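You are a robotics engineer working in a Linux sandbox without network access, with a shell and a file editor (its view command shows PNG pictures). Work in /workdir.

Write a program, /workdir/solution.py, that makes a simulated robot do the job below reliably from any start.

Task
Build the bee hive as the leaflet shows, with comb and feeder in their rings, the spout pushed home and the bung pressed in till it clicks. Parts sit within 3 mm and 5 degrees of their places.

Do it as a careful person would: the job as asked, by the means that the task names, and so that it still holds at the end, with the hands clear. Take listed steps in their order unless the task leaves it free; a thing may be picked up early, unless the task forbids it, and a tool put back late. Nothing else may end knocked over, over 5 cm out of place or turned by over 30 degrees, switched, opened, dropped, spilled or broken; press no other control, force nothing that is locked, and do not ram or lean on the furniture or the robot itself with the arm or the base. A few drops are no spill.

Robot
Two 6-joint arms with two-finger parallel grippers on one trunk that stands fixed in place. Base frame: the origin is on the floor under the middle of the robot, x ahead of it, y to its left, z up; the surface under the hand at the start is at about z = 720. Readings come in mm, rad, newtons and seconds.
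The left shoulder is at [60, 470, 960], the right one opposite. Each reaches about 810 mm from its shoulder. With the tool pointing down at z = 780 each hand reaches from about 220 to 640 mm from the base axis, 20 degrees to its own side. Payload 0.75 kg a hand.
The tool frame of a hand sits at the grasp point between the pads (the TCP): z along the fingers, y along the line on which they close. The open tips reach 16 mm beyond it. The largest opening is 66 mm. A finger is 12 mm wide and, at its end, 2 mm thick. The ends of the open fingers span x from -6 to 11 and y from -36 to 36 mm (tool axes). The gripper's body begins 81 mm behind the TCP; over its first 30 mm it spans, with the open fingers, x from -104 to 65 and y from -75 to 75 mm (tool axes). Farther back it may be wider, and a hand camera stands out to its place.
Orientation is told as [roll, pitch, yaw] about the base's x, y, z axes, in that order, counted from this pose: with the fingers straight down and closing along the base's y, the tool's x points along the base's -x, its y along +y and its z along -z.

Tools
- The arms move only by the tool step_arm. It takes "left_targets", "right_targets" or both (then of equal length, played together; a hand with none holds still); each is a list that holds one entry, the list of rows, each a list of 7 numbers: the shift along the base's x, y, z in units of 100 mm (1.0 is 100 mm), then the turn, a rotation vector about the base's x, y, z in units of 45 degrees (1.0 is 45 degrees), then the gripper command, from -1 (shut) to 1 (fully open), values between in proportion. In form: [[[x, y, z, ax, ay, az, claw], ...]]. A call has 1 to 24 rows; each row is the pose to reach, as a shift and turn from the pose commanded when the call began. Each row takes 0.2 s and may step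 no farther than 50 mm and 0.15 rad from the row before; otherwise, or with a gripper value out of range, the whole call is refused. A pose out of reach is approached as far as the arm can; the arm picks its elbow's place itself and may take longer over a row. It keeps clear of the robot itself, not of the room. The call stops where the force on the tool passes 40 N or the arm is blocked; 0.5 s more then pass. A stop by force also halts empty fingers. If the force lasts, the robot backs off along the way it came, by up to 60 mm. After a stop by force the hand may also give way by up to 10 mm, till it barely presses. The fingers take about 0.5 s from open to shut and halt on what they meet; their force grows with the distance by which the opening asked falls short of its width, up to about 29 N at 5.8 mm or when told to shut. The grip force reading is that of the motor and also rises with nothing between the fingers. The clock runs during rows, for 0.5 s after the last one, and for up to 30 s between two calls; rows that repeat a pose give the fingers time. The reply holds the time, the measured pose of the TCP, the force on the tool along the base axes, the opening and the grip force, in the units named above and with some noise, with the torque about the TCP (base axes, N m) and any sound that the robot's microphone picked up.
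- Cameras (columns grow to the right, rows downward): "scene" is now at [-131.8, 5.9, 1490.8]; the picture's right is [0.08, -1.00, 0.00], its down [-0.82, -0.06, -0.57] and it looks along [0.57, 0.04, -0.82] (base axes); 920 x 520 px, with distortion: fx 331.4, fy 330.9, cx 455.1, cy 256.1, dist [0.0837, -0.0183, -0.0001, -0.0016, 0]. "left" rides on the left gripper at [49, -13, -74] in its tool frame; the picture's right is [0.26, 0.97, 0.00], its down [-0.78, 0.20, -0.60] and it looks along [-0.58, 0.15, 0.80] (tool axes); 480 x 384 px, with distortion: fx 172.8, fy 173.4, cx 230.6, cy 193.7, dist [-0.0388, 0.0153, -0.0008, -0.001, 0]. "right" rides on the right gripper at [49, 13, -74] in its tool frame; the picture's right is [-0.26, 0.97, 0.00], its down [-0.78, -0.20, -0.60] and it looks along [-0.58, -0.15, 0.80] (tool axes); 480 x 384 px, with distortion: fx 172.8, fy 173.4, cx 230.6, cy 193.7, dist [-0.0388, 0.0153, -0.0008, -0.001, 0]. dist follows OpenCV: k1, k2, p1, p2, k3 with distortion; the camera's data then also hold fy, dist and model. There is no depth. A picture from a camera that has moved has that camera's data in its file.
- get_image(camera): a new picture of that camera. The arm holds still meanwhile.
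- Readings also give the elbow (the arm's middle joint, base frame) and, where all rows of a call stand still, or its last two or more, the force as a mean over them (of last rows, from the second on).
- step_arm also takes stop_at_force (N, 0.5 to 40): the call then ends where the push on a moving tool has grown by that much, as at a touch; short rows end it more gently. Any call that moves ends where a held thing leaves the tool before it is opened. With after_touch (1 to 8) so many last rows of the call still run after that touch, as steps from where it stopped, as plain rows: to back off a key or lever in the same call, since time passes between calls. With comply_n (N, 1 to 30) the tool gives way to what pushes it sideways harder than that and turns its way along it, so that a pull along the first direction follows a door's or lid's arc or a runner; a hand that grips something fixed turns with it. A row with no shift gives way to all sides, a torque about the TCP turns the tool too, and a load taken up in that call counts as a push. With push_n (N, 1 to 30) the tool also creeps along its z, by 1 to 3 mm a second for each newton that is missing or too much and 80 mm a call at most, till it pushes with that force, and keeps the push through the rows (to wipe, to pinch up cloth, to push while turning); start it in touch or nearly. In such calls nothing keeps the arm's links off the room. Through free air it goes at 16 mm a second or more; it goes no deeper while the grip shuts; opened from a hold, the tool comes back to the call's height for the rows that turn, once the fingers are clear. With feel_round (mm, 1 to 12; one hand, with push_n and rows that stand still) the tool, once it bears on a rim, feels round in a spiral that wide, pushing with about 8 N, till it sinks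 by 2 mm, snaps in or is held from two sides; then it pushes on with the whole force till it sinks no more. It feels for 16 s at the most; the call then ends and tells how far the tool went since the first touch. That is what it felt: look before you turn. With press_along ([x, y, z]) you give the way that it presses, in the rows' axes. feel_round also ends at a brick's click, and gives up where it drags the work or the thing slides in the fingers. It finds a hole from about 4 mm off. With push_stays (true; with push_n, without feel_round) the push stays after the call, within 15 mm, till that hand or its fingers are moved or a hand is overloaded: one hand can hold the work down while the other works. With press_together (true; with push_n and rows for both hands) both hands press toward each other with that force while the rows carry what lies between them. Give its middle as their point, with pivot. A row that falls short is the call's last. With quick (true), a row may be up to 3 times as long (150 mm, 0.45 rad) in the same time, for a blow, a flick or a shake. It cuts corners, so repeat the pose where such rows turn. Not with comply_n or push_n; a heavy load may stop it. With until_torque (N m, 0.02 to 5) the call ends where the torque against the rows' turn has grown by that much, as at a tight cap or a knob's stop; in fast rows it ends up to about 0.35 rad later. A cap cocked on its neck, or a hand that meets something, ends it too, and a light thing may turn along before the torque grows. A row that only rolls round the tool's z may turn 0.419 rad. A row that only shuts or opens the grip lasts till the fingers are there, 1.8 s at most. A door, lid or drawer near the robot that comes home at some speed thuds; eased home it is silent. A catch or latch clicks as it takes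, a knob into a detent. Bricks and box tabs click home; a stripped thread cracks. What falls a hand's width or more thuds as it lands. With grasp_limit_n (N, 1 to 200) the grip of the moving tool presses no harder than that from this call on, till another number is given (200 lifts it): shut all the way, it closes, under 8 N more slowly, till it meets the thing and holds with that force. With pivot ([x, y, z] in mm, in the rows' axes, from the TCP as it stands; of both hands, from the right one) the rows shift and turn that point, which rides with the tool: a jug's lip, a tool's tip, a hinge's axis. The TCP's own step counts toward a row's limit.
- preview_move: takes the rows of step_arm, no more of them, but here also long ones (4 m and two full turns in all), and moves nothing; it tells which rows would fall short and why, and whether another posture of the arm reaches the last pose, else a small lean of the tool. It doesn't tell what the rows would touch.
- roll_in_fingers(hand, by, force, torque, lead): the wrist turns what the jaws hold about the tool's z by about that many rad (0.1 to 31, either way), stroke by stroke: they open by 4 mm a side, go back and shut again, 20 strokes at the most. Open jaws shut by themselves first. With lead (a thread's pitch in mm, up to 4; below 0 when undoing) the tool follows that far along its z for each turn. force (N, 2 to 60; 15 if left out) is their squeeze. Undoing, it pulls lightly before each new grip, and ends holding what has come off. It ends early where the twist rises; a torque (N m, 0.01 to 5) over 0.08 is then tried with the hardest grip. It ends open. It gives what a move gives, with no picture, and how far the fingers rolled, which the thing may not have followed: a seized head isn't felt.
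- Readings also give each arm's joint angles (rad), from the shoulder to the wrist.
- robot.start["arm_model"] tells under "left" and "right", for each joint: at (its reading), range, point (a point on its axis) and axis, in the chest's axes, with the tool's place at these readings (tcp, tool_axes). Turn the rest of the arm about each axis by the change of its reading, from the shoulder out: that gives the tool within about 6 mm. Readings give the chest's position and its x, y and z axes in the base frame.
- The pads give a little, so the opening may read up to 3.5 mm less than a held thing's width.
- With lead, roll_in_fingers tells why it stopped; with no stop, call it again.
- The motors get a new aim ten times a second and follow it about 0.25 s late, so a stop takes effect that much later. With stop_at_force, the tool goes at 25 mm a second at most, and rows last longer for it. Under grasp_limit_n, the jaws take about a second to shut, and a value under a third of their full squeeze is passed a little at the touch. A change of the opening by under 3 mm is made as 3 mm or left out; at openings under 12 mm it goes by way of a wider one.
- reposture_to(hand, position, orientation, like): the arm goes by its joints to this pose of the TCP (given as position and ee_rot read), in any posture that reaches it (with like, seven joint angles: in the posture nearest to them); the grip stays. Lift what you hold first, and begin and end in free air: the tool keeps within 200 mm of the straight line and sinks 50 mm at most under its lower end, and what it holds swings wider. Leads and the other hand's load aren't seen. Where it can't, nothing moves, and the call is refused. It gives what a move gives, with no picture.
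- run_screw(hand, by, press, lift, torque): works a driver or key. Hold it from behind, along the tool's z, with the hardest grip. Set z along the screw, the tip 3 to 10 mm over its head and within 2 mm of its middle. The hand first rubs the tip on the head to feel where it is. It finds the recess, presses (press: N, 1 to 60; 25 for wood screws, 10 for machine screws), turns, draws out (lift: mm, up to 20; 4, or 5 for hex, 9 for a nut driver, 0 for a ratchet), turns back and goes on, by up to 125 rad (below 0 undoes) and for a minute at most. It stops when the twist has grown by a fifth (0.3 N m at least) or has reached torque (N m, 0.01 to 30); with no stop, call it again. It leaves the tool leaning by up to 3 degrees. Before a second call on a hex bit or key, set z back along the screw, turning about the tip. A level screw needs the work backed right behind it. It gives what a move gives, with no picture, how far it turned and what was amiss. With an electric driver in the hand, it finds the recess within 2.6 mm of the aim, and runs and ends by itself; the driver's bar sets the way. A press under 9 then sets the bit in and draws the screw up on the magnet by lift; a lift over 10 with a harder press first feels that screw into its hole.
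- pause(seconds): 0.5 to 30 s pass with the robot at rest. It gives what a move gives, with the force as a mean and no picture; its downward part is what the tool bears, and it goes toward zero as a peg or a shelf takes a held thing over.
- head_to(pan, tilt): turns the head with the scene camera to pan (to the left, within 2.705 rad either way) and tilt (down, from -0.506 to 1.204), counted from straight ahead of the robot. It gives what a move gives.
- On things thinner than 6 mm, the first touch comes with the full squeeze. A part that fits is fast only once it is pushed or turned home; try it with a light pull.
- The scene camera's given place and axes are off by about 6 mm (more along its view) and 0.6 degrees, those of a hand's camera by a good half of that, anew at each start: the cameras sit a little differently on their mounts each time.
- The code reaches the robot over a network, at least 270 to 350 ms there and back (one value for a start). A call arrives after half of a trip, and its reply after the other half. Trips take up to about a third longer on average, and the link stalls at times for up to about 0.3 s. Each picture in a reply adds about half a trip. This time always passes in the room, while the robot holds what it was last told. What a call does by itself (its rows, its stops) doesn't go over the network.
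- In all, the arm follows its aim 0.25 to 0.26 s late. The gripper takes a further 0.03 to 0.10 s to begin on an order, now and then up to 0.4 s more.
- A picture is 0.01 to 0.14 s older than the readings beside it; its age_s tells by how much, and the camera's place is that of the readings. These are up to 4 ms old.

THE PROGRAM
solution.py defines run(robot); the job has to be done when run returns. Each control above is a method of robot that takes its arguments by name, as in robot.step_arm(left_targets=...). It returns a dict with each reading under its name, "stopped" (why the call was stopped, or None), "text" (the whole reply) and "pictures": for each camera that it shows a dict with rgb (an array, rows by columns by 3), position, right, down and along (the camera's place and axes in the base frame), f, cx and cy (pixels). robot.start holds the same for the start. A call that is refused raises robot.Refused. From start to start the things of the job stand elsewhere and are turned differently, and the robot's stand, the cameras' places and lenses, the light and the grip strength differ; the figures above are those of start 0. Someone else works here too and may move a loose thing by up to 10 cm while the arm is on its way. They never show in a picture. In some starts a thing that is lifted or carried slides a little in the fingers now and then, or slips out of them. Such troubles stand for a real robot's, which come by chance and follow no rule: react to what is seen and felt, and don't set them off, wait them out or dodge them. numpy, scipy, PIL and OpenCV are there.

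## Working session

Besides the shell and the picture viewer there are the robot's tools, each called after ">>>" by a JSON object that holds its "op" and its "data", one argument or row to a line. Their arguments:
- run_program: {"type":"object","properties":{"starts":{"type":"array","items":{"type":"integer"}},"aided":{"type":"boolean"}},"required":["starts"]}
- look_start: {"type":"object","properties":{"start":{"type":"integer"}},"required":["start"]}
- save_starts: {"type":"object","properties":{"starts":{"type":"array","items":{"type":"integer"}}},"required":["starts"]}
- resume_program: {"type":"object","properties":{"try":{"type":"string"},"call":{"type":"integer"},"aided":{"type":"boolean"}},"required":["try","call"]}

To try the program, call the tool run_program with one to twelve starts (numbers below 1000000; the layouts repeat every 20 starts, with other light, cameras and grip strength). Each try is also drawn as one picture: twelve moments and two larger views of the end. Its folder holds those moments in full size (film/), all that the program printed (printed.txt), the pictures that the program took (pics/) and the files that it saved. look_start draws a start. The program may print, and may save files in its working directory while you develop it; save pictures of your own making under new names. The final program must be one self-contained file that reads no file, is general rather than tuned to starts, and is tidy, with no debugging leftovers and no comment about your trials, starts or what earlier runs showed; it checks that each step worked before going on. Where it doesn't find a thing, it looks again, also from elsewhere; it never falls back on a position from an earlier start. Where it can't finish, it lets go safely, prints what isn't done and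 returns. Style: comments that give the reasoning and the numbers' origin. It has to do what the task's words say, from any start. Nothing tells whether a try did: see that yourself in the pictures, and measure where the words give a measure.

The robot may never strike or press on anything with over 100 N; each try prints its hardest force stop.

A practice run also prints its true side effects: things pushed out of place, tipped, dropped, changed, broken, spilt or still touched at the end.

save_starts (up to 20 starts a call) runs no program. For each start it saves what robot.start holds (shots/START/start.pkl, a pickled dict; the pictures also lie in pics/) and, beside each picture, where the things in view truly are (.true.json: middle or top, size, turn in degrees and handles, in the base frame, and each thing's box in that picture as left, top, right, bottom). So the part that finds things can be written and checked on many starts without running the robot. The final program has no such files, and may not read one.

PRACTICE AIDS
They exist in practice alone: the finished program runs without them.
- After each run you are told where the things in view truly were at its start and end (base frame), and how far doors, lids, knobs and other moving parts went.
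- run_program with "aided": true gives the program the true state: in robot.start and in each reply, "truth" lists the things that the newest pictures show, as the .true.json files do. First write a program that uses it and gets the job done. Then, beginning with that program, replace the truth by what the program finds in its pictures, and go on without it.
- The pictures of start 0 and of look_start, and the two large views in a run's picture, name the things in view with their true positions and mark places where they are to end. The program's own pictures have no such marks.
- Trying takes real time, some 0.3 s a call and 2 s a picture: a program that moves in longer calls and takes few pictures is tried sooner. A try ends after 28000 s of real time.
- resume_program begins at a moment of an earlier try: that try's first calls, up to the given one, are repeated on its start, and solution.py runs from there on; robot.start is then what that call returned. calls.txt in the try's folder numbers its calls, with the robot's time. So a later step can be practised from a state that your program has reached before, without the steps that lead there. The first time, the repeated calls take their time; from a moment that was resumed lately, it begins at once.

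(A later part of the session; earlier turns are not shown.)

```bash
cd /workdir; cat src/f_rig.py
```

```text
# ---------------------------------------------------------------- moving

STIFFNESS = np.array([120, 190, 190, 90, 90, 60]) * 1e3     # N mm per rad of lag
# N, from the parts' volumes; the small ones are too light to matter.
WEIGHT = {'blue frame': 3.3, 'green frame': 2.8, 'first yellow frame': 2.6,
          'second yellow frame': 2.6, 'lid': 2.2, 'comb': 0.4}
ROOM = 15.0     # mm kept between a travelling hand and everything else
CLEAR = 13.5    # mm by which the fingers open to let go: 3.5 for the pads' give and 5 a side
PARK = {side: shift(280, SHOULDER[side][1], 1080) @ DOWN for side in SIDES}


def other_side(side):
    return SIDES[side == 'left']


def raised(side, T, rise):
    """The pose lifted, and drawn in as far as keeps the wrist within 585 mm."""
    T = shift(0, 0, rise) @ T
    wrist = T[:3, 3] - T[:3, 2] * WRIST_TO_TCP - SHOULDER[side]
    excess = norm(wrist[:2]) - np.sqrt(max(585 ** 2 - wrist[2] ** 2, 0))
    return shift(*-unit(wrist[:2]) * np.clip(excess, 0, rise), 0) @ T


def distance_apart(A, B):
    """mm between two poses, a rad counting as the 300 mm of a row's limits."""
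    x = twist(inv(A) @ B)
    return max(norm(x[:3]), 300 * norm(x[3:]))


def straight(side, A, B, step):
    """Postures along the straight line from A (left out) to B; None if one is out of reach.

    A joint halts at its stop, so that the tool may tilt off the line.
    """
    n = int(np.ceil(distance_apart(A, B) / step + 1e-6))
    path = [inverse(side, between(A, B, k / n)) for k in range(1, n + 1)]
    return None if any(q is None for q in path) else [np.clip(q, *JOINT_RANGE) for q in path]


def sweep(side, qa, qb, step):
    """Postures from qa (left out) to qb, evenly in the joints, at most step apart."""
    poses = [forward(side, q) for q in np.linspace(qa, qb, 7)]
    longest = 6.2 * max(map(distance_apart, poses, poses[1:]))
    n = int(np.ceil(max(longest, 250 * np.abs(qb - qa).max()) / step + 1e-6))
    return list(np.linspace(qa, qb, n + 1)[1:])


def stroked(side, q, point, stroke):
    """The posture with the wrist turned so that a point of the tool makes a level stroke.

    The wrist has little play, unlike the big joints. A stroke is (x, y, turn about z),
    the turn counted by its way at a frame's pegs, some 50 mm from the middle.
    """
    J = jacobian(side, q, apply(forward(side, q), point))[[0, 1, 5], 3:] * [[1], [1], [50]]
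    return q + np.r_[0, 0, 0, np.linalg.pinv(J, 0.05) @ stroke]


def spiral(reach):
    """Strokes that wind outward in two rounds and back in a third, with a slight twisting."""
    k = np.arange(1, 25)
    size = reach * np.interp(k, (0, 15, 19, 24), (0.25, 1, 1, 0))
    return size[:, None] * np.c_[np.cos(k * np.pi / 4), np.sin(k * np.pi / 4), 0.3 * np.sin(1.9 * k)]


class Rig:
    """The robot together with the estimate. Poses and postures here are true ones."""

    def __init__(self, robot):
        self.robot, self.world = robot, World()
        self.asked = dict.fromkeys(SIDES, FULL_OPENING)
        self.aim, self.trim, self.mount, self.clicked = {}, {}, {}, False
        self.casts = {}         # each camera's colour cast in its first picture, which shows the whole table
        self.shunned = []       # the arms' postures at the setbacks of the present step
        self.barred = []        # pairs of a side and a posture to which this step has found no way
        self.span = dict.fromkeys(SIDES, 0)     # the opening at which each hand last shut on something
        self.take(robot.start)
        self.take_aim()
        for side in SIDES:
            told = Picture(side, robot.start['pictures'][side]).told
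            self.mount[side] = inv(forward(side, self.world.q[side])) @ told
            self.world.put(f'{side} camera', side, self.mount[side], spread(3, 0.3))

    def take_aim(self):
        """At the start and after a stop, the robot commands what keeps the arms where they are.

        aim is the commanded posture, trim the part of the lag that slack() misses.
        """
        for side, q in self.world.q.items():
            self.aim[side], self.trim[side] = q + self.slack(side, q)[0], np.zeros(6)

    def take(self, reply):
        """Takes in a reply. Its tool poses are finer than its joint angles."""
        self.reply = reply
        self.clicked |= any(sound in str(reply.get('heard')) for sound in ('snap', 'click'))
        for side in SIDES:
            roll, pitch, yaw = reply[f'{side}_ee_rot']
            T = pose(rot(Z * yaw) @ rot(Y * pitch) @ rot(X * roll), reply[f'{side}_position'])
            q, coarse = inverse(side, T @ DOWN), np.delete(reply[f'{side}_joint angles'], 2)
            self.world.read(side, coarse if q is None or np.abs(q - coarse).max() > 0.03 else q)
            self.world.opening[side] = reply[f'{side}_opening']

    def picture(self, camera):
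        picture = Picture(camera, self.robot.get_image(camera=camera)['pictures'][camera])
        picture.prepare(self.casts.get(camera))
        self.casts.setdefault(camera, picture.cast)
        if camera in SIDES:     # the arm may have crept since its last reading
            q = inverse(camera, picture.told @ inv(self.mount[camera]))
            if q is not None and np.abs(q - self.world.q[camera]).max() < 0.05:
                self.world.read(camera, q)
        return picture

    def held(self, side):
        return next((name for name, parent in self.world.parent.items()
                     if parent == side and name in SHAPES), None)

    def strain(self, side, path):
        """How awkward the worst posture is; inf near a joint's stop, the stretched arm or wrist."""
        if any(q is None for q in path) or any(
                hand == side and np.abs(path - q).max(1).min() < 0.15 for hand, q in self.barred):
            return np.inf
        q = np.array(path) - self.world.error(side)
        margin = np.minimum(q - JOINT_RANGE[0], JOINT_RANGE[1] - q).min(1)
        _, _, elbow, twirl, bend, roll = q.T
        if margin.min() < 0.06 or elbow.min() < 0.62 or bend.min() < 0.25:
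            return np.inf
        excess = np.maximum([2 * (0.95 - elbow), 0.6 - bend, bend - 1.8, 10 * (0.16 - margin)], 0).sum(0)
        return (excess + 0.15 * twirl ** 2 + 0.04 * roll ** 2).max()

    def distaste(self, side, path):
        """A cost for postures in which a setback came, so that the next attempt differs."""
        return sum(q is not None and np.abs(q - postures[side]).max() < 0.4
                   for postures in self.shunned for q in path)

    # -- clearance

    def obstacles(self, side, leave_out=(), more=()):
        """All that this hand and its load must keep off."""
        (_, right), (back, left) = self.world.area()
        room = [box(-500, 1500, -1500, 1500, 0, TABLE_Z),
                box(-500, 185, -1500, 1500, 0, 833),                # the robot's platform
                box(back + 10, 1500, -1500, 1500, 0, 1000),         # the leaflet
                box(250, 1500, right - 35, -1500, 0, 900),          # the next table, with a mill's crank
                box(250, 1500, right - 130, -1500, 0, 1400),        # the mill
                box(250, 1500, left + 250, 1500, 0, 1100)]          # the counter
        room += [post(*shoulder[:2], 110, 0, 1010) for shoulder in SHOULDER.values()]
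        groups = self.world.groups((side, self.held(side), *leave_out))
        return Solids(groups + [(np.eye(4), room)] + list(more))

    def clearance(self, side, path, obstacles, opening=None, load=None):
        """The least room along a path; load holds further points in the tool's frame."""
        points, extra = hand_points(self.world.opening[side] if opening is None else opening)
        least = np.inf
        for q in path:
            joints, _, T = links(side, q)
            forearm = np.linspace(joints[2], joints[3], 7)
            least = min(least, (obstacles.distance(apply(T, points)) - extra).min(),
                        obstacles.distance(forearm, 120).min() - 45)
            if load is not None:
                least = min(least, obstacles.distance(apply(T, load)).min())
            if least < 0:
                break
        return least

    def load(self, side):
        name = self.held(side)
        return apply(self.world.local[name], SHAPES[name].skin) if name else None

    # -- commands

    def slack(self, side, q):
        """Sag and play of the joints, in rad.

        At rest the command minus the reading is the sag plus or minus the play, by
        the way the joint last moved. Both grow with the weight that a joint bears.
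        """
        points, _, T = links(side, q)
        out = (norm(points[3, :2] - SHOULDER[side][:2]) / 550) ** 2
        sag = np.array([0, -5 - 15 * out, -12 - 4 * out, 0, 3, 0]) * 1e-3
        play = np.array([5.5, 4 + 11 * out, 7, 2.3, 1.5, 3.3]) * 1e-3
        name = self.held(side)
        if name in WEIGHT:
            centre = apply(T @ self.world.local[name], SHAPES[name].centre)
            bend = WEIGHT[name] * jacobian(side, q, centre)[2] / STIFFNESS
            return sag + bend, play + 0.3 * np.abs(bend)
        return sag, play

    def command(self, side, commands, hold=0, **options):
        """Plays commanded postures as rows. A stop or a slip ends it with a Setback."""
        rows = []
        for q in np.clip(commands, JOINT_RANGE[0] + 0.02, JOINT_RANGE[1] - 0.02):
            rows += sweep(side, rows[-1] if rows else self.aim[side], q, 44)
        rows += rows[-1:] * hold
        claw = 2 * self.asked[side] / FULL_OPENING - 1
        while rows:
            chunk, rows, A = rows[:24], rows[24:], forward(side, self.aim[side])
            poses = [forward(side, q) for q in chunk]
            targets = [np.r_[(T[:3, 3] - A[:3, 3]) / 100,
                             rotvec(T[:3, :3] @ A[:3, :3].T) / (45 * DEG), claw].tolist() for T in poses]
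            openings = dict(self.world.opening)
            self.take(self.robot.step_arm(**{f'{side}_targets': [targets]}, **options))
            self.aim[side] = chunk[-1]
            if self.reply['stopped'] or 'out of reach' in self.reply['text']:
                self.take_aim()
                raise Setback(f'the {side} arm {self.reply["stopped"] or "fell short"}')
            for hand in SIDES:
                if self.held(hand) and self.world.opening[hand] < openings[hand] - 3.5:
                    raise Setback(f'the {self.held(hand)} slips from the fingers')

    def drive(self, side, path, free=True, hold=0):
        """Follows postures, one a row, each joint's command leading by its sag and play.

        Where nothing can hold the hand back (free), the lag that remains mends the trim.
        Rows count from the robot's own command, so a lag after long moves also mends the aim.
        """
        start = q = self.world.q[side]
        sag, play = self.slack(side, q)
        way = np.clip((self.aim[side] - q - sag - self.trim[side]) / play, -1, 1)
        commands = []
        for target in path - self.world.error(side):
            moves = np.abs(target - q) > 4e-4
            way = np.where(moves, np.sign(target - q), way)
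            if not commands:    # all joints take up their play first, to set off together
                commands.append(q + sag + self.trim[side] + way * play)
            self.trim[side] *= np.exp(-np.abs(target - q).max())
            q = np.where(moves, target, q)
            sag, play = self.slack(side, q)
            commands.append(q + sag + self.trim[side] + way * play)
        self.command(side, commands, hold)
        if distance_apart(forward(side, q), forward(side, self.world.q[side])) > 25:
            raise Setback(f'the {side} arm is held back')
        if free:
            lag = (q - self.world.q[side]) * (q != start)
            self.trim[side] += 0.4 * lag
            self.aim[side] = self.aim[side] - 0.2 * lag * (len(path) > 6)

    def press(self, side, T, force, way=-Z, reach=0):
        """Presses with the tips, by leading the joints till their springs give that force.

        Under load the hand drifts aside, so 2 N a mm steer it back in line with the pose T.
        Strokes of the wrist then free what has wedged.
        """
        q, tips = self.world.q[side], 16 * Z
        drift = apply(self.world.pose(side), tips) - apply(T, tips)
        load = force * way - np.clip(2 * (drift - (drift @ way) * way), -5, 5)
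        lead = load @ jacobian(side, q, apply(forward(side, q), tips))[:3] / STIFFNESS
        sag, play = self.slack(side, q)
        command = q + sag + lead + np.clip(lead, -play, play)
        rocking = [stroked(side, command, tips, stroke) for stroke in spiral(reach)[12:] if reach]
        self.command(side, [*np.linspace(self.aim[side], command, 4)[1:], *rocking], hold=3)

    def grip(self, side, opening, force=200):
        self.asked[side] = opening
        self.command(side, [self.aim[side]], hold=2, grasp_limit_n=force)
        self.span[side] = self.world.opening[side] * (opening == 0)

    def unclasp(self, side):
        """Opens the fingers till they press on nothing.

        A part may have slid up between their roots, where it holds them less far
        apart. So they open beyond the width at which they shut on it.
        """
        for _ in range(4):
            self.grip(side, min(max(self.world.opening[side], self.span[side]) + CLEAR, FULL_OPENING))
            if self.reply[f'{side}_gripper_force'] < 5:
                return
        raise Setback(f'the {side} hand does not come free')

    def slide(self, side, T, step=12, free=True):
        """Moves the tool straight to T, by step mm a row."""
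        path = straight(side, self.world.pose(side), T, step)
        if path is None or np.abs(np.diff([self.world.joints(side)] + path, axis=0)).max() > 1:
            raise NoWay(f'the {side} arm cannot go straight there')
        self.drive(side, path, free, hold=1)

    def lift(self, side, rise):
        self.slide(side, raised(side, self.world.pose(side), rise))

    def sink(self, side):
        """Lowers the hand straight down till it or its load is about to touch something."""
        T, obstacles, load = self.world.pose(side), self.obstacles(side), self.load(side)
        path = [self.world.joints(side)]
        for depth in range(0, 500, 4):
            q = inverse(side, shift(0, 0, -depth) @ T)
            if q is None or self.clearance(side, [q], obstacles, load=load) <= 0:
                break
            path.append(q)
        self.drive(side, path, free=False, hold=1)

    def settle(self, side, T, point, tolerance=(0.7, 0.7, 2), axes=np.eye(3)):
        """Brings a point that rides on the tool to where it is with the tool at T.

        The tolerances hold along the given axes. Every move of the three big joints
        ends about a millimetre at random, so as few of them as possible take part,
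        and the wrist does the rest at the price of a slight tilt.
        """
        scale = np.r_[tolerance, [0.6 * DEG] * 3]
        turned = np.kron(np.eye(2), axes.T) / scale[:, None]
        aim = apply(T @ inv(self.world.pose(side)), point)
        on_tool = apply(inv(T), aim)
        for _ in range(3):
            now, q = self.world.pose(side), self.world.joints(side)
            error = turned @ np.r_[aim - apply(now, on_tool), rotvec(T[:3, :3] @ now[:3, :3].T)]
            if np.abs(error).max() < 1:
                return True
            J = turned @ jacobian(side, q, apply(now, on_tool))
            options = []
            for big in itertools.product((False, True), repeat=3):
                used = np.array(big + (True,) * 3)
                step = np.zeros(6)
                step[used] = np.linalg.lstsq(J[:, used], error, rcond=None)[0]
                options.append((norm(error - J @ step) ** 2 + 1.0 * sum(big), step))
            self.drive(side, [q + min(options, key=first)[1]], hold=1)
        return False

    def wiggle(self, side, poses, point, strokes):
        """Makes for the poses while the wrist strokes a point, one stroke to each pose."""
        on_tool, path = apply(inv(self.world.pose(side)), point), [inverse(side, T) for T in poses]
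        if any(q is None for q in path):
            raise Setback(f'the {side} arm cannot go there')
        self.drive(side, [stroked(side, q, on_tool, stroke) for q, stroke in zip(path, strokes)], False, 1)

    def route(self, side, goal, ignore=()):
        """The lowest way to a posture that keeps clear: up, across and down."""
        if goal is None:
            raise NoWay(f'the {side} arm does not reach so far')
        start, load, obstacles = self.world.joints(side), self.load(side), self.obstacles(side, ignore)
        span = self.world.opening[side] if self.held(side) else self.asked[side]
        A, B = forward(side, start), forward(side, goal)
        step = 30 if self.held(side) else 42
        ends = [self.clearance(side, [q], obstacles, span, load) for q in (start, goal)]
        if ends[1] < 2:
            raise NoWay(f'no room for the {side} hand there')
        park = inverse(side, PARK[side])
        for vias, level in itertools.product(([], [park]), (0, 30, 60, 80, 100, 125, 150, 180, 210, 245, 280)):
            rises = [max(0, min(A[2, 3], B[2, 3]) + level - T[2, 3]) for T in (A, B)]
            up, down = (straight(side, T, raised(side, T, rise), step) if rise else []
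                        for T, rise in zip((A, B), rises))
            if up is None or down is None:
                continue
            up, down = [start] + up, down[::-1] + [goal]
            if max(np.abs(np.diff(leg, axis=0)).max(initial=0) for leg in (up, down)) > 0.6:
                continue
            stops = [up[-1], *vias, down[0]]
            across = [q for a, b in zip(stops, stops[1:]) for q in sweep(side, a, b, step)]
            if (self.clearance(side, across, obstacles, span, load) >= min(ROOM, max(ends) - 2, level + min(ends) - 2)
                    and all(self.clearance(side, leg, obstacles, span, load) >= min(ROOM, end - 2)
                            for leg, end in zip((up, down), ends))):
                return up[1:] + across + down[1:]
        raise NoWay(f'no clear way for the {side} arm')

    def travel(self, side, goal, opening=None):
        if opening is not None:
            self.asked[side] = opening
        try:
            self.drive(side, self.route(side, goal), hold=1)
        except NoWay:
            if goal is not None:
                self.barred.append((side, goal))
            raise

    def park(self, side):
        """Takes an arm to its waiting place, after the other one if that bars the way."""
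        if distance_apart(self.world.pose(side), PARK[side]) > 60:
            try:
                self.travel(side, inverse(side, PARK[side]))
            except NoWay:
                for hand in (other_side(side), side):
                    self.travel(hand, inverse(hand, PARK[hand]))

    def viewpoint(self, side, target, distances, azimuths, elevations, cost, more=(), room=25):
        """A free posture whose camera has the target in sight, clear of the fingers.

        The azimuths are those of the camera as seen from the target. cost(q, azimuth)
        adds the caller's wishes; more holds groups that will stand in the way.
        """
        mount = self.world.local[f'{side} camera']
        look = mount[:3, :3] @ unit(np.array([0, -0.4, 1]))     # the picture's upper half
        options = []
        for (i, distance), azimuth, (k, elevation) in itertools.product(
                enumerate(distances), azimuths, enumerate(elevations)):
            out = (turn(Z, azimuth) @ turn(Y, -elevation))[:3, 0]
            eye = target + distance * out
            for roll in range(0, 360, 20):
                R = rot(out * roll * DEG) @ aligning(look, -out)
                q = inverse(side, pose(R, eye - R @ mount[:3, 3]))
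                strain = self.strain(side, [q])
                if strain < np.inf:
                    options.append((strain + cost(q, azimuth) + 0.4 * (i + k) + self.distaste(side, [q]), q, eye))
        obstacles, between_us = self.obstacles(side, more=more), self.obstacles(side)
        for _, q, eye in sorted(options, key=first):
            if (not between_us.hide((target + 0.35 * (eye - target))[None], eye)[0]
                    and self.clearance(side, [q], obstacles, FULL_OPENING) >= room):
                return q
        return None
```

```bash
cd /workdir/dev; cat k32.py; cat k37.py; cat lib.py; ls ../runs | tail -15; ls ../runs/039_start312 | head; cat ../runs/039_start312/printed.txt | tail -20
```

```text
from lib import *
for a in sys.argv[1:]:
    run,step=a.split(':'); step=int(step); j=job_at(run,step,-1); name=list(SEATS)[step-3]; w=j.world; here=T=w.pose(name)
    print(a,name,T[:3,3],'axis',T[:3,2],'hive',w.pose('floor')[:3,3],heading(w.pose('floor')[:3,0])); res=[]
    for side in SIDES:
        ob=j.obstacles(side,[name,*SIDES]); itself=Solids([(here,SHAPES[name].solids)])
        for G in grasps(name):
            U=here@G
            if from_above(U):
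                take=[inverse(side,U@shift(0,0,-b)) for b in (0,25,55)]; c=j.strain(side,take); o=min(66,width_of(name,G)+12)
                pts,ex=hand_points(o); d=ob.distance(apply(U,pts))-ex
                res.append((d.min(),side,U[:3,2],c,pts[d.argmin()],c<np.inf and j.clearance(side,take,ob,o),abs(G[2,1])>.7))
    for r in sorted(res,key=first,reverse=True)[:3]: print('  ',*[np.round(1.0*x,2) if not isinstance(x,str) else x for x in r])
    for r in sorted([r for r in res if r[3]<np.inf],key=first,reverse=True)[:3]: print('  reach',*[np.round(1.0*x,2) if not isinstance(x,str) else x for x in r])
from lib import *
for a in sys.argv[1:]:
    run,step=a.split(':'); step=int(step); j=job_at(run,step,-1); name=list(SEATS)[step-3]; w=j.world
    if name not in w.local: print(a,'unknown'); continue
    T=w.pose(name); print(a,name,T[:3,3],'axis',T[:3,2],'in green',(inv(w.pose('green frame'))@T@shift(*SHAPES[name].centre))[:3,3])
    t=time.time(); p=j.plan(name,grasps(name)); print('  any',p and (round(p.cost,1),p.side,p.opening,(T@p.grasp)[:3,2]),round(time.time()-t))
    goal=j.seat(name); p=j.plan(name,grasps(name),alike(name,goal),BEFORE[name]*Z); print('  direct',p and (round(p.cost,1),p.side,p.opening),round(time.time()-t))
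import glob,pickle,json,os,sys,time
src=''.join(open(f).read() for f in sorted(glob.glob('/workdir/src/[a-z]_*.py')))
open('/workdir/dev/built.py','w').write(src)
from built import *
from show import grid as montage
np.set_printoptions(precision=2,suppress=True,linewidth=170)
NAMES={'hive lid':'lid','blue brood frame':'blue frame','green riser frame':'green frame','yellow honey frame':'first yellow frame','hive floor':'floor','brood board':'first board','honey board':'second board','wax comb':'comb','orange feeder':'feeder','entrance spout':'spout','cork bung':'bung'}
def true_poses(things):
    out={}
    for t in things:
        n=NAMES.get(t['name'])
        if n is None: continue
        if n in out: n='second yellow frame'
        T=pose(p=t['centre'])@turn(Z,t['yaw'])
        if n=='spout': T=T@turn(X,90)@turn(Z,90)@shift(0,0,-22)
        else: T=T@shift(0,15 if n=='floor' else 0,-t['size'][2]/2)
        out[n]=T
    return out
def shot(s):
    st=pickle.load(open(f'/workdir/shots/{s}/start.pkl','rb'))
    return st,true_poses(json.load(open(f'/workdir/shots/{s}/pics/000_scene.true.json'))['things'])
def overlay(pic,items,s=2,im=None):
    im=cv2.resize(pic.rgb[:,:,::-1].astype(np.uint8),None,fx=s,fy=s,interpolation=cv2.INTER_CUBIC) if im is None else im
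    for sight,T in items:
        for u in pic.pixels(apply(T,sight.edges(T)[0][:,:3])): cv2.circle(im,tuple(int(round(a*8)) for a in (u+.5)*s-.5),6,(0,255,0),-1,cv2.LINE_AA,3)
    return im
def read_pose(rep,side):
    r,p,y=rep[side+'_ee_rot']; return pose(rot(Z*y)@rot(Y*p)@rot(X*r),rep[side+'_position'])@DOWN
def world_of(st):
    w=World()
    for side in SIDES:
        T=read_pose(st,side); w.read(side,inverse(side,T)); w.opening[side]=st[side+'_opening']
        w.put(side+' camera',side,inv(T)@Picture(side,st['pictures'][side]).told,spread(3,.35))
    return w
class Run:
    def __init__(s,run):
        s.dir=sorted(glob.glob(f'/workdir/runs/{run}*'))[0]; s.log=pickle.load(open(s.dir+'/log.pkl','rb'))
        calls=[e for e in s.log if e['kind']=='call' and 'pic' in e]
        files=[f for f in sorted(glob.glob(s.dir+'/pics/*.png'),key=lambda f:int(os.path.basename(f).split('_')[0])) if not os.path.basename(f).startswith('000_')]
        files=files[len(files)-len(calls):]
        s.pics={e['n']:(e,f) for e,f in zip(calls,files)}
        s.tracks=[e for e in s.log if e['kind']=='track']
    def pic(s,n):
        e,f=s.pics[n]; p=Picture(e['kw']['camera'],dict(e['pic'],rgb=cv2.imread(f)[:,:,::-1])); n0=min(k for k,(e2,_) in s.pics.items() if e2['kw']['camera']==p.camera); p.prepare(None if n==n0 else s.pic(n0).cast); return p
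    def world(s,e):
        w=World(); w.__dict__=pickle.loads(e['world']); return w
def crop(im,uv,s,size=400):
    c=(uv.min(0)+uv.max(0))/2*s; h=max((uv.max(0)-uv.min(0)).max()*s*.6,70)
    M=np.array([[size/2/h,0,size/2-c[0]*size/2/h],[0,size/2/h,size/2-c[1]*size/2/h]])
    return cv2.warpAffine(im,M,(size,size),flags=cv2.INTER_AREA)
def job_at(run,step,k=0):
    R=Run(run); e=[e for e in R.log if e['kind']=='state' and e['step']==step][k]
    d=pickle.loads(e['state']); j=Job.__new__(Job); w=World(); w.__dict__=d.pop('world'); j.__dict__.update(d); j.world=w; j.shunned=[]; j.barred=[]; j.__dict__.setdefault('casts',{}); return j
038_start317
038_start318
038_start319
039_start312
039_start320
039_start321
039_start322
039_start323
039_start324
039_start325
039_start326
039_start327
039_start328
039_start329
039_start336
calls.txt
film
film.png
log.pkl
notes.txt
pics
printed.txt
solution.py
Setback: the feeder slips from the fingers
Setback: no better place for the feeder
Setback: no better place for the feeder
Setback: no better place for the feeder
Setback: no better place for the feeder
Setback: no better place for the feeder
Not done: making room, the floor, the comb, the blue frame, the spout, the green frame, the first yellow frame, the second yellow frame, the feeder, the lid, the bung
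real 317 s, cpu 53 s, calls 85 | [84] SETBACK no better place for the feeder
```

```bash
cd /workdir/dev; cat > k50.py <<'EOF'
from lib import *
run,step,name=sys.argv[1].split(':'); j=job_at(run,int(step),-1); w=j.world
T=w.pose(name); print(name,T[:3,3],'axis',T[:3,2],'rest',[np.array_equal(w.rest(name),r) for r in SHAPES[name].rests])
for n in w.parts(): print(n,w.pose(n)[:3,3],round(heading(w.pose(n)[:3,0])))
print('site',j.site()[:3,3])
EOF
python3 k50.py 039_start312:1:feeder; ls ../runs/039_start312/film; cat rq.py
```

```text
feeder [442.79 -75.05 747.51] axis [-0.02  0.04 -1.  ] rest [False, False, True]
lid [ 558.12 -483.    727.99] 90
blue frame [405.87 362.64 726.8 ] 94
green frame [582.93 114.59 728.04] 89
first yellow frame [ 397.94 -293.35  727.99] 161
second yellow frame [ 393.56 -555.68  727.93] 86
floor [565.84 -48.3  720.04] -80
first board [ 480.68 -402.11  720.  ] -90
second board [509.42 198.61 719.98] -89
comb [624.89 260.94 728.01] 0
feeder [442.79 -75.05 747.51] -180
spout [448.97 124.42 736.13] 178
bung [ 561.45 -189.46  720.  ] 0
site [ 415.05 -101.75  720.  ]
00_0s.png
01_26s.png
02_49s.png
03_77s.png
04_97s.png
05_109s.png
06_131s.png
07_148s.png
08_190s.png
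09_217s.png
10_244s.png
11_258s.png
"""rq.py run n:name ... : crops round the best logged fit in each picture, plain and with the outline"""
from lib import *
R=Run(sys.argv[1]); tiles=[]
for a in sys.argv[2:]:
    n,_,nm=a.partition(':'); p=R.pic(int(n)); best=None
    for e in R.tracks:
        if e['n']==int(n) and nm in e['name'] and e['T'] is not None:
            w=R.world(e); si=w.sight(p,e['name']); s=si.match(e['T'],0)[0]
            if best is None or s>best[0]: best=(s,e,si)
    s,e,si=best; T=e['T']; pts=p.pixels(apply(T,SHAPES[e['name']].skin))
    c=(pts.min(0)+pts.max(0))/2; h=max((pts.max(0)-pts.min(0)).max()*.8,25); size=320
    k=size/2/h; M=np.array([[k,0,size/2-c[0]*k],[0,k,size/2-c[1]*k]])
    im=cv2.warpAffine(p.rgb[:,:,::-1].astype(np.uint8),M,(size,size),flags=cv2.INTER_CUBIC); plain=im.copy()
    for u in p.pixels(apply(T,si.edges(T)[0][:,:3])): cv2.circle(im,tuple(int(round(x*8)) for x in M@np.r_[u,1]),9,(0,255,0),-1,cv2.LINE_AA,3)
    cv2.putText(im,f'{n} {p.camera} {s:.2f} {e["ok"]}',(4,16),0,.5,(255,255,255),1); tiles+=[plain,im]
while len(tiles)%4: tiles.append(tiles[0]*0)
cv2.imwrite('/workdir/dev/v.png',np.vstack([np.hstack(tiles[i:i+4]) for i in range(0,len(tiles),4)]))
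```

View /workdir/runs/039_start312/film.png

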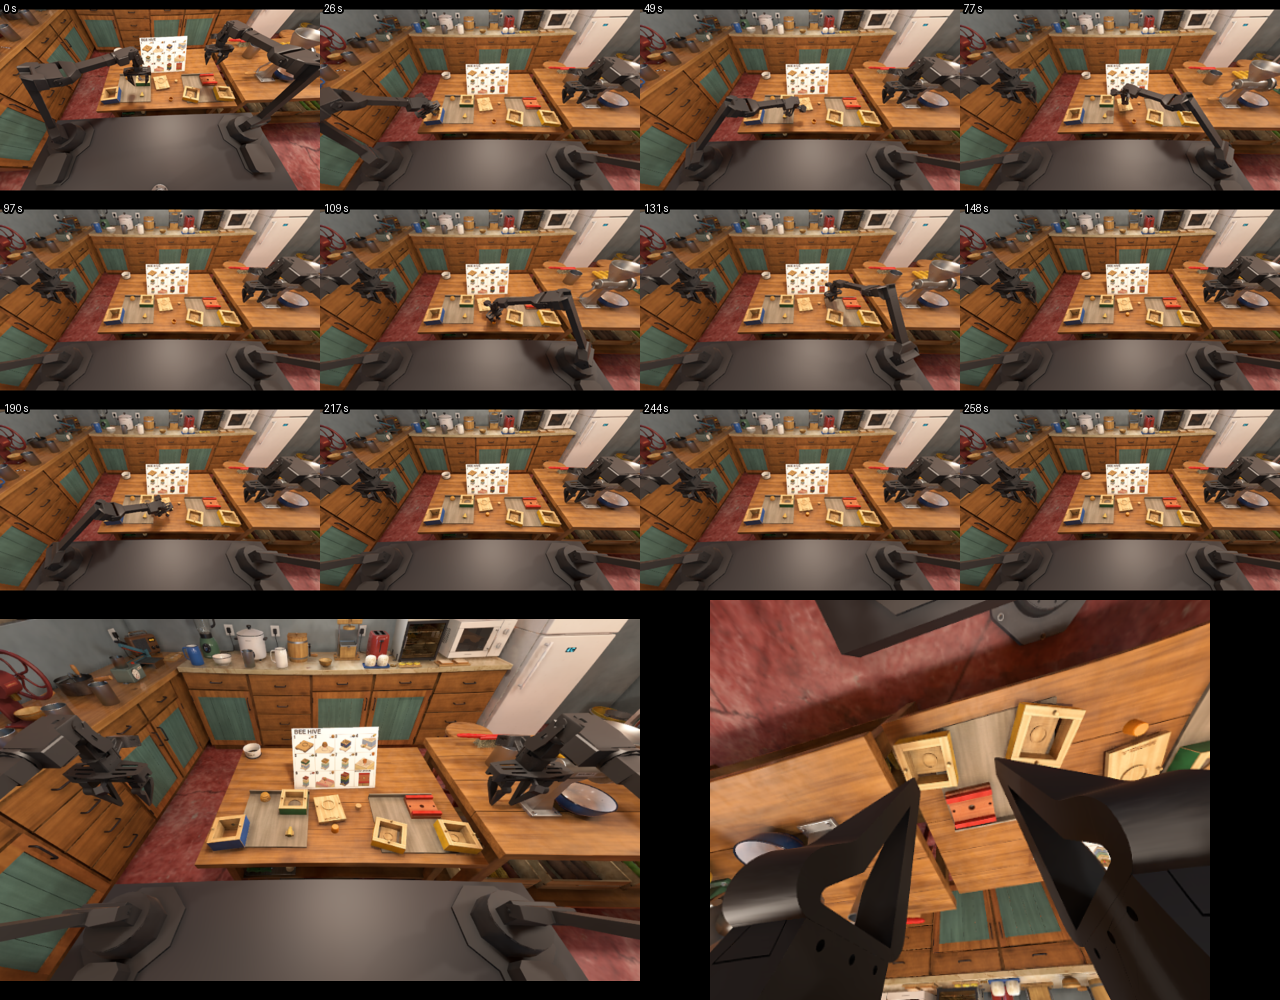

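```bash
cd /workdir/dev; cat ed.py; cat mk.py; cat mock.sh; cat > t.py <<'EOF'
from ed import *
sub('g_job.py','''    def make_room(self, name, ways, width=None):''','''    def set_aside(self, name, keep_off):
        """Moves a part away from these points, upright or else as it rests; tells whether it did."""
        self.make_sure_of(name)
        return any(self.relocate(name, self.free_places(name, keep_off, rest))
                   for rest in (SHAPES[name].rests[0], self.world.rest(name)))

    def make_room(self, name, ways, width=None):''')
sub('g_job.py','''                self.make_sure_of(other)
                if not self.relocate(other, self.free_places(other, [here])):
                    break
''','''                if not self.set_aside(other, [here]):
                    break
''')
sub('g_job.py','''                self.make_sure_of(name)
                if not self.relocate(name, self.free_places(name, keep_off)):
                    raise''','''                self.make_room(name, grasps(name))
                if not self.set_aside(name, keep_off):
                    raise''')
EOF
python3 t.py; grep -n "set_aside" -A3 ../src/g_job.py; grep -n "def rest" -A12 ../src/e_world.py
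```

```text
def sub(f,a,b,n=1):
    p='/workdir/'+(f if '/' in f else 'src/'+f); s=open(p).read(); assert s.count(a)>=1 and (n==0 or s.count(a)==n),(f,s.count(a),a[:60]); open(p,'w').write(s.replace(a,b))
def span(f,a,b,new):
    p='/workdir/'+(f if '/' in f else 'src/'+f); s=open(p).read(); i=s.index(a); j=s.index(b,i) if b else len(s); open(p,'w').write(s[:i]+new+s[j:])
"""mk.py [last step] [run first-step] [exp.py]: builds solution.py with the dev wrapper"""
import sys,glob,pickle,base64,zlib
src=''.join(open(f).read() for f in sorted(glob.glob('/workdir/src/[a-z]_*.py')))
exp=open('/workdir/dev/'+sys.argv.pop()).read() if sys.argv[-1].endswith('.py') and len(sys.argv)>1 else ''
last=int(sys.argv[1]) if len(sys.argv)>1 else 99; first=0; state=''; call=0
if len(sys.argv)>2:
    first=int(sys.argv[3]); d=glob.glob(f'/workdir/runs/{sys.argv[2]}*')[0]
    e=[e for e in pickle.load(open(d+'/log.pkl','rb')) if e['kind']=='state' and e['step']==first][0]
    state=base64.b64encode(zlib.compress(e['state'])).decode(); call=e['n']; print('resume',d.split('/')[-1],'call',call)
open('/workdir/solution.py','w').write(src+exp+f'\nLAST={last}; FIRST={first}; CALL0={call}; STATE={state!r}\n'+open('/workdir/dev/wrap.py').read())
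export OMP_NUM_THREADS=1 OPENBLAS_NUM_THREADS=1; python3 mock.py 0 1 2 3 4 5 6 7 8 9 > o1 2>&1 & sleep 1; python3 mock.py 10 11 12 13 14 15 16 17 18 19 > o2 2>&1; wait; cat o1 o2
474:    def set_aside(self, name, keep_off):
475-        """Moves a part away from these points, upright or else as it rests; tells whether it did."""
476-        self.make_sure_of(name)
477-        return any(self.relocate(name, self.free_places(name, keep_off, rest))
--
489:                if not self.set_aside(other, [here]):
490-                    break
491-
492-    def make_handy(self, name, goals, before):
--
545:                if not self.set_aside(name, keep_off):
546-                    raise Setback(f'no better place for the {name}')
547-
548-    def plan_drag(self, goal):
143:    def rest(self, name):
144-        """The way of resting that a part's pose is nearest to."""
145-        upright = self.pose(name)[2, 2]
146-        return min(SHAPES[name].rests, key=lambda rest: abs(rest[2, 2] - upright))
147-
148-    def footprint(self, name):
149-        return self.pose(name) @ inv(self.rest(name))
150-
151-    def area(self):
152-        """Corners of the table's top as far as the leaflet. The boards lie about its middle."""
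153-        if not all(board in self.local for board in BOARDS):
154-            return np.array([270.0, -680]), np.array([720.0, 680])
155-        middle = np.mean([self.pose(board)[:2, 3] for board in BOARDS], 0)
```

```bash
cd /workdir; cat src/e_world.py
```

```text
# ---------------------------------------------------------------- the estimate

# The joints read wrong by an offset that stays, chiefly in the wrist (the 2 to 6
# degrees of the robot's data), and by a wobble that changes with posture and load.
OFFSET = np.array([1.2, 0.5, 0.5, 3.0, 2.5, 3.0]) * DEG
WOBBLE = np.array([0.03, 0.04, 0.04, 0.07, 0.07, 0.07]) * DEG
FOUND = 0.2         # the least search score that is worth a closer look
GOOD_FIT = 0.38     # share of edges met plus a quarter of the score; wood grain stays below it


class World:
    """A Kalman filter over a tree of frames: tools, cameras and parts.

    Each frame but the tools has a parent (None is the base), a pose in it, and
    six states for a twist of that pose. A held part hangs on its tool, a built
    one on the floor, so a picture of any of them tells about all that it rides on.
    """

    def __init__(self):
        blocks = [f'{side} {kind}' for side in SIDES for kind in ('offset', 'wobble', 'camera')]
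        blocks += ['scene camera', *SHAPES]
        self.slot = {name: slice(6 * i, 6 * i + 6) for i, name in enumerate(blocks)}
        self.P = np.zeros((6 * len(blocks),) * 2)
        self.parent, self.local, self.errors = {}, {}, {}
        self.q, self.opening = {}, {}
        for side in SIDES:
            for kind, sigma in (('offset', OFFSET), ('wobble', WOBBLE)):
                self.errors[f'{side} {kind}'] = np.zeros(6)
                self.loosen(f'{side} {kind}', np.diag(sigma ** 2))

    def parts(self):
        return [name for name in SHAPES if name in self.local]

    def error(self, side):
        return self.errors[f'{side} offset'] + self.errors[f'{side} wobble']

    def joints(self, side):
        return self.q[side] + self.error(side)

    def read(self, side, q):
        """Takes new joint readings. The wobble is renewed over some 0.3 rad of travel."""
        keep = np.exp(-np.abs(q - self.q.get(side, q)).max() / 0.3)
        self.q[side], name = q, f'{side} wobble'
        self.errors[name] *= keep
        self.P[self.slot[name]] *= keep
        self.P[:, self.slot[name]] *= keep
        self.loosen(name, (1 - keep ** 2) * np.diag(WOBBLE ** 2))

    def locate(self, name):
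        """A frame's pose, and its twist about the base's origin by each state."""
        if name is None or name in SIDES:
            T, J = np.eye(4), np.zeros((6, len(self.P)))
            if name:
                T = forward(name, self.joints(name))
                for kind in ('offset', 'wobble'):
                    J[:, self.slot[f'{name} {kind}']] = jacobian(name, self.joints(name))
            return T, J
        T, J = self.locate(self.parent[name])
        T = T @ self.local[name]
        J[:, self.slot[name]] += adjoint(T)
        return T, J

    def pose(self, name):
        return self.locate(name)[0]

    def relative(self, a, b):
        """The pose of b in a, and the twist of b in its own frame by each state."""
        (A, JA), (B, JB) = self.locate(a), self.locate(b)
        return inv(A) @ B, adjoint(inv(B)) @ (JB - JA)

    def doubt(self, a, b):
        J = self.relative(a, b)[1]
        return J @ self.P @ J.T

    def loosen(self, name, covariance):
        self.P[self.slot[name], self.slot[name]] += covariance

    def put(self, name, parent, T, covariance):
        """Forgets what was known of a frame and starts it anew."""
        self.parent[name], self.local[name] = parent, T
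        self.P[self.slot[name]] = self.P[:, self.slot[name]] = 0
        self.loosen(name, covariance)

    def forget(self, name):
        self.local.pop(name, None)
        self.parent.pop(name, None)

    def attach(self, name, parent, covariance):
        """Hangs a part on another frame, where it is now."""
        A = np.eye(len(self.P))
        self.local[name], A[self.slot[name]] = self.relative(parent, name)
        self.parent[name], self.P = parent, A @ self.P @ A.T
        self.loosen(name, covariance)

    def reframe(self, name, T):
        """Moves a part's frame by T within the part, which looks the same that way."""
        A = np.eye(len(self.P))
        A[self.slot[name], self.slot[name]] = adjoint(inv(T))
        self.local[name], self.P = self.local[name] @ T, A @ self.P @ A.T

    def pinch(self, name, side, G):
        """Hangs a part on a hand that has shut on it, aiming at the grasp G.

        The flat pads centre the part and square it up. How it lies in their plane stays open.
        """
        self.attach(name, side, spread((0.5, 3, 0.5), (3, 1, 3), G @ PAD))
        fixed = [1, 3, 5]

        def measure():
            T, J = self.relative(name, side)
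            return twist(inv(T) @ G)[fixed], J[fixed]

        self.update(measure, spread(0.5, (1.2, 0, 0.7))[fixed][:, fixed])

    def slip(self, name, amount):
        """Allows that a part has slid by so many mm: between the pads, or on what it lies on."""
        if self.parent[name] in SIDES:
            slide = spread((1, 0.15, 1), (0.5, 1.2, 0.2), inv(self.local[name]) @ PAD)
        else:
            slide = spread((1, 1, 0), (0, 0, 0.5), inv(self.rest(name)))
        self.loosen(name, amount ** 2 * slide)

    def update(self, measure, R, gate=np.inf):
        """Takes in measure() = (residual, its Jacobian), unless it is too unlikely."""
        total = np.zeros(len(self.P))
        for _ in range(3):
            residual, H = measure()
            innovation = residual + H @ total
            weight = np.linalg.inv(H @ self.P @ H.T + R)
            if not total.any() and innovation @ weight @ innovation > gate:
                return False
            K = self.P @ H.T @ weight
            step = K @ innovation - total
            total += step
            for name in self.errors:
                self.errors[name] += step[self.slot[name]]
            for name in self.local:
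                self.local[name] = self.local[name] @ nudge(step[self.slot[name]])
        A = np.eye(len(self.P)) - K @ H
        self.P = A @ self.P @ A.T + K @ R @ K.T
        return True

    def rest(self, name):
        """The way of resting that a part's pose is nearest to."""
        upright = self.pose(name)[2, 2]
        return min(SHAPES[name].rests, key=lambda rest: abs(rest[2, 2] - upright))

    def footprint(self, name):
        return self.pose(name) @ inv(self.rest(name))

    def area(self):
        """Corners of the table's top as far as the leaflet. The boards lie about its middle."""
        if not all(board in self.local for board in BOARDS):
            return np.array([270.0, -680]), np.array([720.0, 680])
        middle = np.mean([self.pose(board)[:2, 3] for board in BOARDS], 0)
        return middle - (205, 540), middle + (215, 540)

    def ground(self, name, T):
        """The height of the table or board under a part at T; None if that is not sure."""
        if name in BOARDS:
            return TABLE_Z
        points = apply(T, np.vstack([SHAPES[name].centre, SHAPES[name].skin]))
        for board in BOARDS:
            if board not in self.local:
                return None
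            inside = (150, 155) - np.abs(apply(inv(self.pose(board)), points)[:, :2])
            # A hollow frame has no hold under its middle, so at a corner it tips sooner.
            if inside[0].min() > 10 and (inside[0].sum() > 80 or name != 'blue frame'):
                return TABLE_Z + BOARD_H
            if inside.min(1).max() > -5:
                return None
        return TABLE_Z

    def framed(self, point):
        """Whether a point lies between the walls of a frame."""
        return any(norm(self.pose(name)[:2, 3] - point[:2]) < INNER for name in self.parts() if 'frame' in name)

    def aloft(self, name):
        """Whether a part is on something higher than a board, or has fallen into a frame."""
        foot = self.footprint(name)[:3, 3]
        return foot[2] > TABLE_Z + 2 * BOARD_H + 2 or (SHAPES[name].round and self.framed(foot))

    def stand(self, name):
        """Takes in that a loose part stands level on the table or on a board, if it can be so."""
        if SHAPES[name].round and lying(self.pose(name)):
            self.reframe(name, turn(Z, heading(self.pose(name)[2, :3])))
        if self.aloft(name):
            return
        height, sigma = self.ground(name, self.pose(name)), np.array([0.2, 0.15 * DEG, 0.15 * DEG])
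        if height is None:
            height, sigma = TABLE_Z + BOARD_H / 2, np.array([3, 4 * DEG, 4 * DEG])
        elif self.rest(name) is not SHAPES[name].rests[0]:      # a tapered part lies at a slant
            sigma = np.array([1, 6 * DEG, 6 * DEG])

        def measure():
            F, J = self.footprint(name), self.locate(name)[1]
            rise = np.r_[Z, np.cross(F[:3, 3], Z)] @ J
            return np.r_[height - F[2, 3], np.cross(F[:3, 2], Z)[:2]], np.vstack([rise, J[3:5]])

        self.update(measure, np.diag(sigma ** 2), gate=30)

    def groups(self, leave_out=()):
        """Groups for Solids of all parts and arms but the named ones."""
        groups = [(self.pose(name), SHAPES[name].solids)
                  for name in self.parts() if name not in leave_out]
        for side in SIDES:
            if side not in leave_out:
                groups += arm_solids(side, self.joints(side), self.opening[side])
        return groups

    def sight(self, picture, name):
        view = inv(self.pose(f'{picture.camera} camera'))
        # A board lies under the other parts, and a misplaced one would hide their feet.
        groups = self.groups((name, *BOARDS))
        blockers = Solids([(view @ T, rows) for T, rows in groups])
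        return Sight(picture, SHAPES.get(name, FINGERTIPS), blockers)

    def score(self, picture, name, reach=1):
        """How well a picture bears out a part's pose. A half-hidden round part fits any corner."""
        sight, T = self.sight(picture, name), self.relative(f'{picture.camera} camera', name)[0]
        return sight.match(T, reach)[0] * (sight.edges(T)[1] if sight.shape.round else 1)

    def track(self, picture, name, untwin=False):
        """Fits a part near its expected pose and takes that in; tells whether it could.

        Given a hand's name it fits the open fingertips, which places that hand's camera.
        """
        camera, sight = f'{picture.camera} camera', self.sight(picture, name)
        shape = sight.shape
        T, doubt = self.relative(camera, name)[0], self.doubt(camera, name)
        centre = apply(T, shape.centre)
        about = adjoint(shift(*-shape.centre))
        sigma = np.sqrt((about @ doubt @ about.T).diagonal())
        reach = 3 * sigma[:3].max() * picture.K[0, 0] / norm(centre)
        starts = [T] + (sight.hunt(T, doubt + spread(0.1, 0.1), int(min(reach, 45))) if reach > 3 else [])

        def merit(fit):
            x = twist(inv(T) @ fit[0])
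            surprise = x @ np.linalg.solve(doubt + spread(0.5, 0.5), x)
            return fit[3] * min(1, 3 * sight.edges(fit[0])[1]) - 0.002 * surprise

        T, information, pull, met = max((sight.fit(U, 4 * doubt + spread(0.5, 0.5)) for U in starts), key=merit)
        rows, share = sight.edges(T)
        if len(rows) < 15 or (share < 0.2 and reach > 12):
            return False
        # Few edges and a wide hunt both make a chance fit likelier.
        needed = GOOD_FIT + max(0, 4 / len(rows) - 0.06) + 0.04 * (reach > 12 and not shape.round)
        if met + 0.25 * sight.match(T, 0)[0] < needed:
            return False
        if untwin:
            T, information, pull = self.untwin(sight, name, T, information, pull)
        R = np.linalg.inv(information + np.linalg.inv(spread(200, 200)))
        pull = R @ pull

        def measure():
            expected, J = self.relative(camera, name)
            return twist(inv(expected) @ T) + pull, J

        # However many edges there are, blur and shading shift them all by a part of
        # a pixel. That much doubt stays across the view, and in proportion along it.
        bias = (0.15 if picture.camera in SIDES else 0.4) * norm(centre) / picture.K[0, 0]
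        # The shape's own errors add to it, and in a partial view no errors cancel.
        bias = np.hypot(bias, shape.blur) / min(1, 2 * share)
        depth = np.r_[T[:3, :3].T @ centre, 0 * Z] * bias / shape.radius
        R += np.outer(depth, depth) + spread(bias, (1 + shape.round) * bias / shape.radius / DEG,
                                             shift(*rows[:, :3].mean(0)))
        if name in SIDES:       # the fingertips' own outline is known no better than this
            R += spread(0.4, 0.3)
        return self.update(measure, R, gate=35)

    def follow(self, picture, names, slider, amounts):
        """Tracks parts that ride on the slider. While none fits, it allows for ever more of a slide."""
        P = self.P.copy()
        for amount in amounts:
            self.slip(slider, amount)
            if any([self.track(picture, name) for name in names]):
                return True
        self.P = P
        return False

    def untwin(self, sight, name, T, information, pull):
        """Turns a part round if its pegs or its entrance show better that way."""
        shape = SHAPES[name]
        twins = [shift(*shape.centre) @ turn(Z, angle) @ shift(*-shape.centre) for angle in shape.twins]
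        support, twin = max(((sight.support(T @ twin), twin) for twin in twins),
                            key=first, default=(-np.inf, None))
        if support < sight.support(T) + 2:
            return T, information, pull
        self.reframe(name, twin)
        return sight.fit(T @ twin, spread(3, 3), (2, 1.5))[:3]

    def scan(self, picture, name, rest, height, circles, under=()):
        """Looks for a part resting so at this height, within the circles (middle, radius).

        Gives pairs of a score and a pose, the best first. Only the parts under it may overlap it.
        """
        shape, sight = SHAPES[name], self.sight(picture, name)
        camera = self.pose(f'{picture.camera} camera')
        view, middle = inv(camera), apply(rest, shape.centre)
        taken = [(inv(self.pose(other)), SHAPES[other]) for other in self.parts()
                 if other not in (name, *under) and (other in BOARDS) == (name in BOARDS)]
        low, high = self.area()
        yaws = shape.yaws if abs(rest[2, 2]) > 0.99 else range(0, 360, 20 if shape.round else 10)

        def placed(spot, yaw):
            return shift(*spot[:2], height) @ turn(Z, yaw) @ shift(*-middle[:2], 0) @ rest

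        def within(spot, margin=0):
            return all(norm(spot[:2] - point[:2]) < radius + margin for point, radius in circles)

        def attempt(spot, yaw, reach):
            score, T = sight.match(view @ placed(spot, yaw), reach)
            ray = camera[:3, :3] @ apply(T, shape.centre)
            spot = camera[:3, 3] + ray * (height + middle[2] - camera[2, 3]) / ray[2]
            gaps = [norm(np.maximum(np.abs(apply(into, spot) - other.centre) - other.half, 0))
                    for into, other in taken]
            free = min(gaps, default=np.inf) > 0.5 * shape.radius
            return score * (free and within(spot) and (low < spot[:2]).all() and (spot[:2] < high).all()), spot, yaw

        # Within a tile of a ninth of the camera's height the perspective hardly
        # changes, so there the part's picture can simply be shifted about.
        tile = max(20, (camera[2, 3] - height) / 9)
        found = []
        for spot in grid(*map(np.arange, low, high + tile / 2, (tile, tile)), [height + middle[2]]):
            seen = apply(view, spot)
            if not within(spot, tile) or not picture.within(picture.pixels(seen)) or seen[2] < 0.5 * norm(seen):
                continue
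            reach = int(min(0.65 * tile * picture.K[0, 0] / seen[2], 30))
            if sight.evidence(view @ placed(spot, yaws[0]), reach)[1].max() > 0.25:
                found.append(max((attempt(spot, yaw, reach) for yaw in yaws), key=first))
        found.sort(key=first, reverse=True)
        steps = (-5, -2.5, 0, 2.5, 5) if len(yaws) > 1 else (0,)
        results = []
        for _, spot, yaw in found[:8]:
            _, spot, yaw = max((attempt(spot, yaw + step, 4) for step in steps), key=first)
            score, spot, yaw = max((attempt(spot, yaw + twin, 1) for twin in (0, *shape.twins)), key=first)
            results.append((score, placed(spot, yaw)))
        return sorted(results, key=first, reverse=True)

    def search(self, picture, name, circles=(), toppled=False, dropped=False):
        """Like scan(), on the table. A toppled part may rest in any way.

        A dropped one may also be on other parts, or on edge beside the hive if it is flat.
        """
        shape, table = SHAPES[name], TABLE_Z + (name not in BOARDS) * BOARD_H / 2
        if not (toppled or dropped):
            return self.scan(picture, name, shape.rests[0], table, circles)
        hive = [part for part in self.parts() if part == 'floor' or self.parent[part] not in (None, *SIDES)]
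        places = [(table, circles)]
        for other in set(self.parts()) - {name} if dropped else ():
            # The frames look alike from above. One that still shows well has no other lying on it.
            if shape.round or other in hive or self.score(picture, other, 6) < 1.5 * FOUND:
                point = self.pose(other)[:3, 3]
                places += [(point[2] + level, [*circles, (point, 80)], hive if other in hive else [other])
                           for level in SHAPES[other].levels]
        others, points = Solids(self.groups((name, *BOARDS))), np.vstack([shape.skin, shape.body.centre])

        def finds(rests, places, overlap):
            found = []
            for rest, place in itertools.product(rests, places):
                found += [(score, T) for score, T in self.scan(picture, name, rest, *place)
                          if score > FOUND and others.distance(apply(T, points)).min() > -overlap][:2]
            return sorted(found, key=first, reverse=True)

        found = finds(shape.rests, places, 6)
        if shape.round or name == 'floor' or (found and found[0][0] > 1.5 * FOUND):
            return found
        on_edge = [turn(X, tilt) @ shift(0, HALF, 0) @ turn(Z, angle)
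                   for tilt in (30, 50, 70, 90) for angle in (0, 90)[:1 + (name == 'lid')]]
        return found[:2] + finds(on_edge, [(table, [*circles, (self.pose('floor')[:3, 3], 200)], hive)], np.inf)
```

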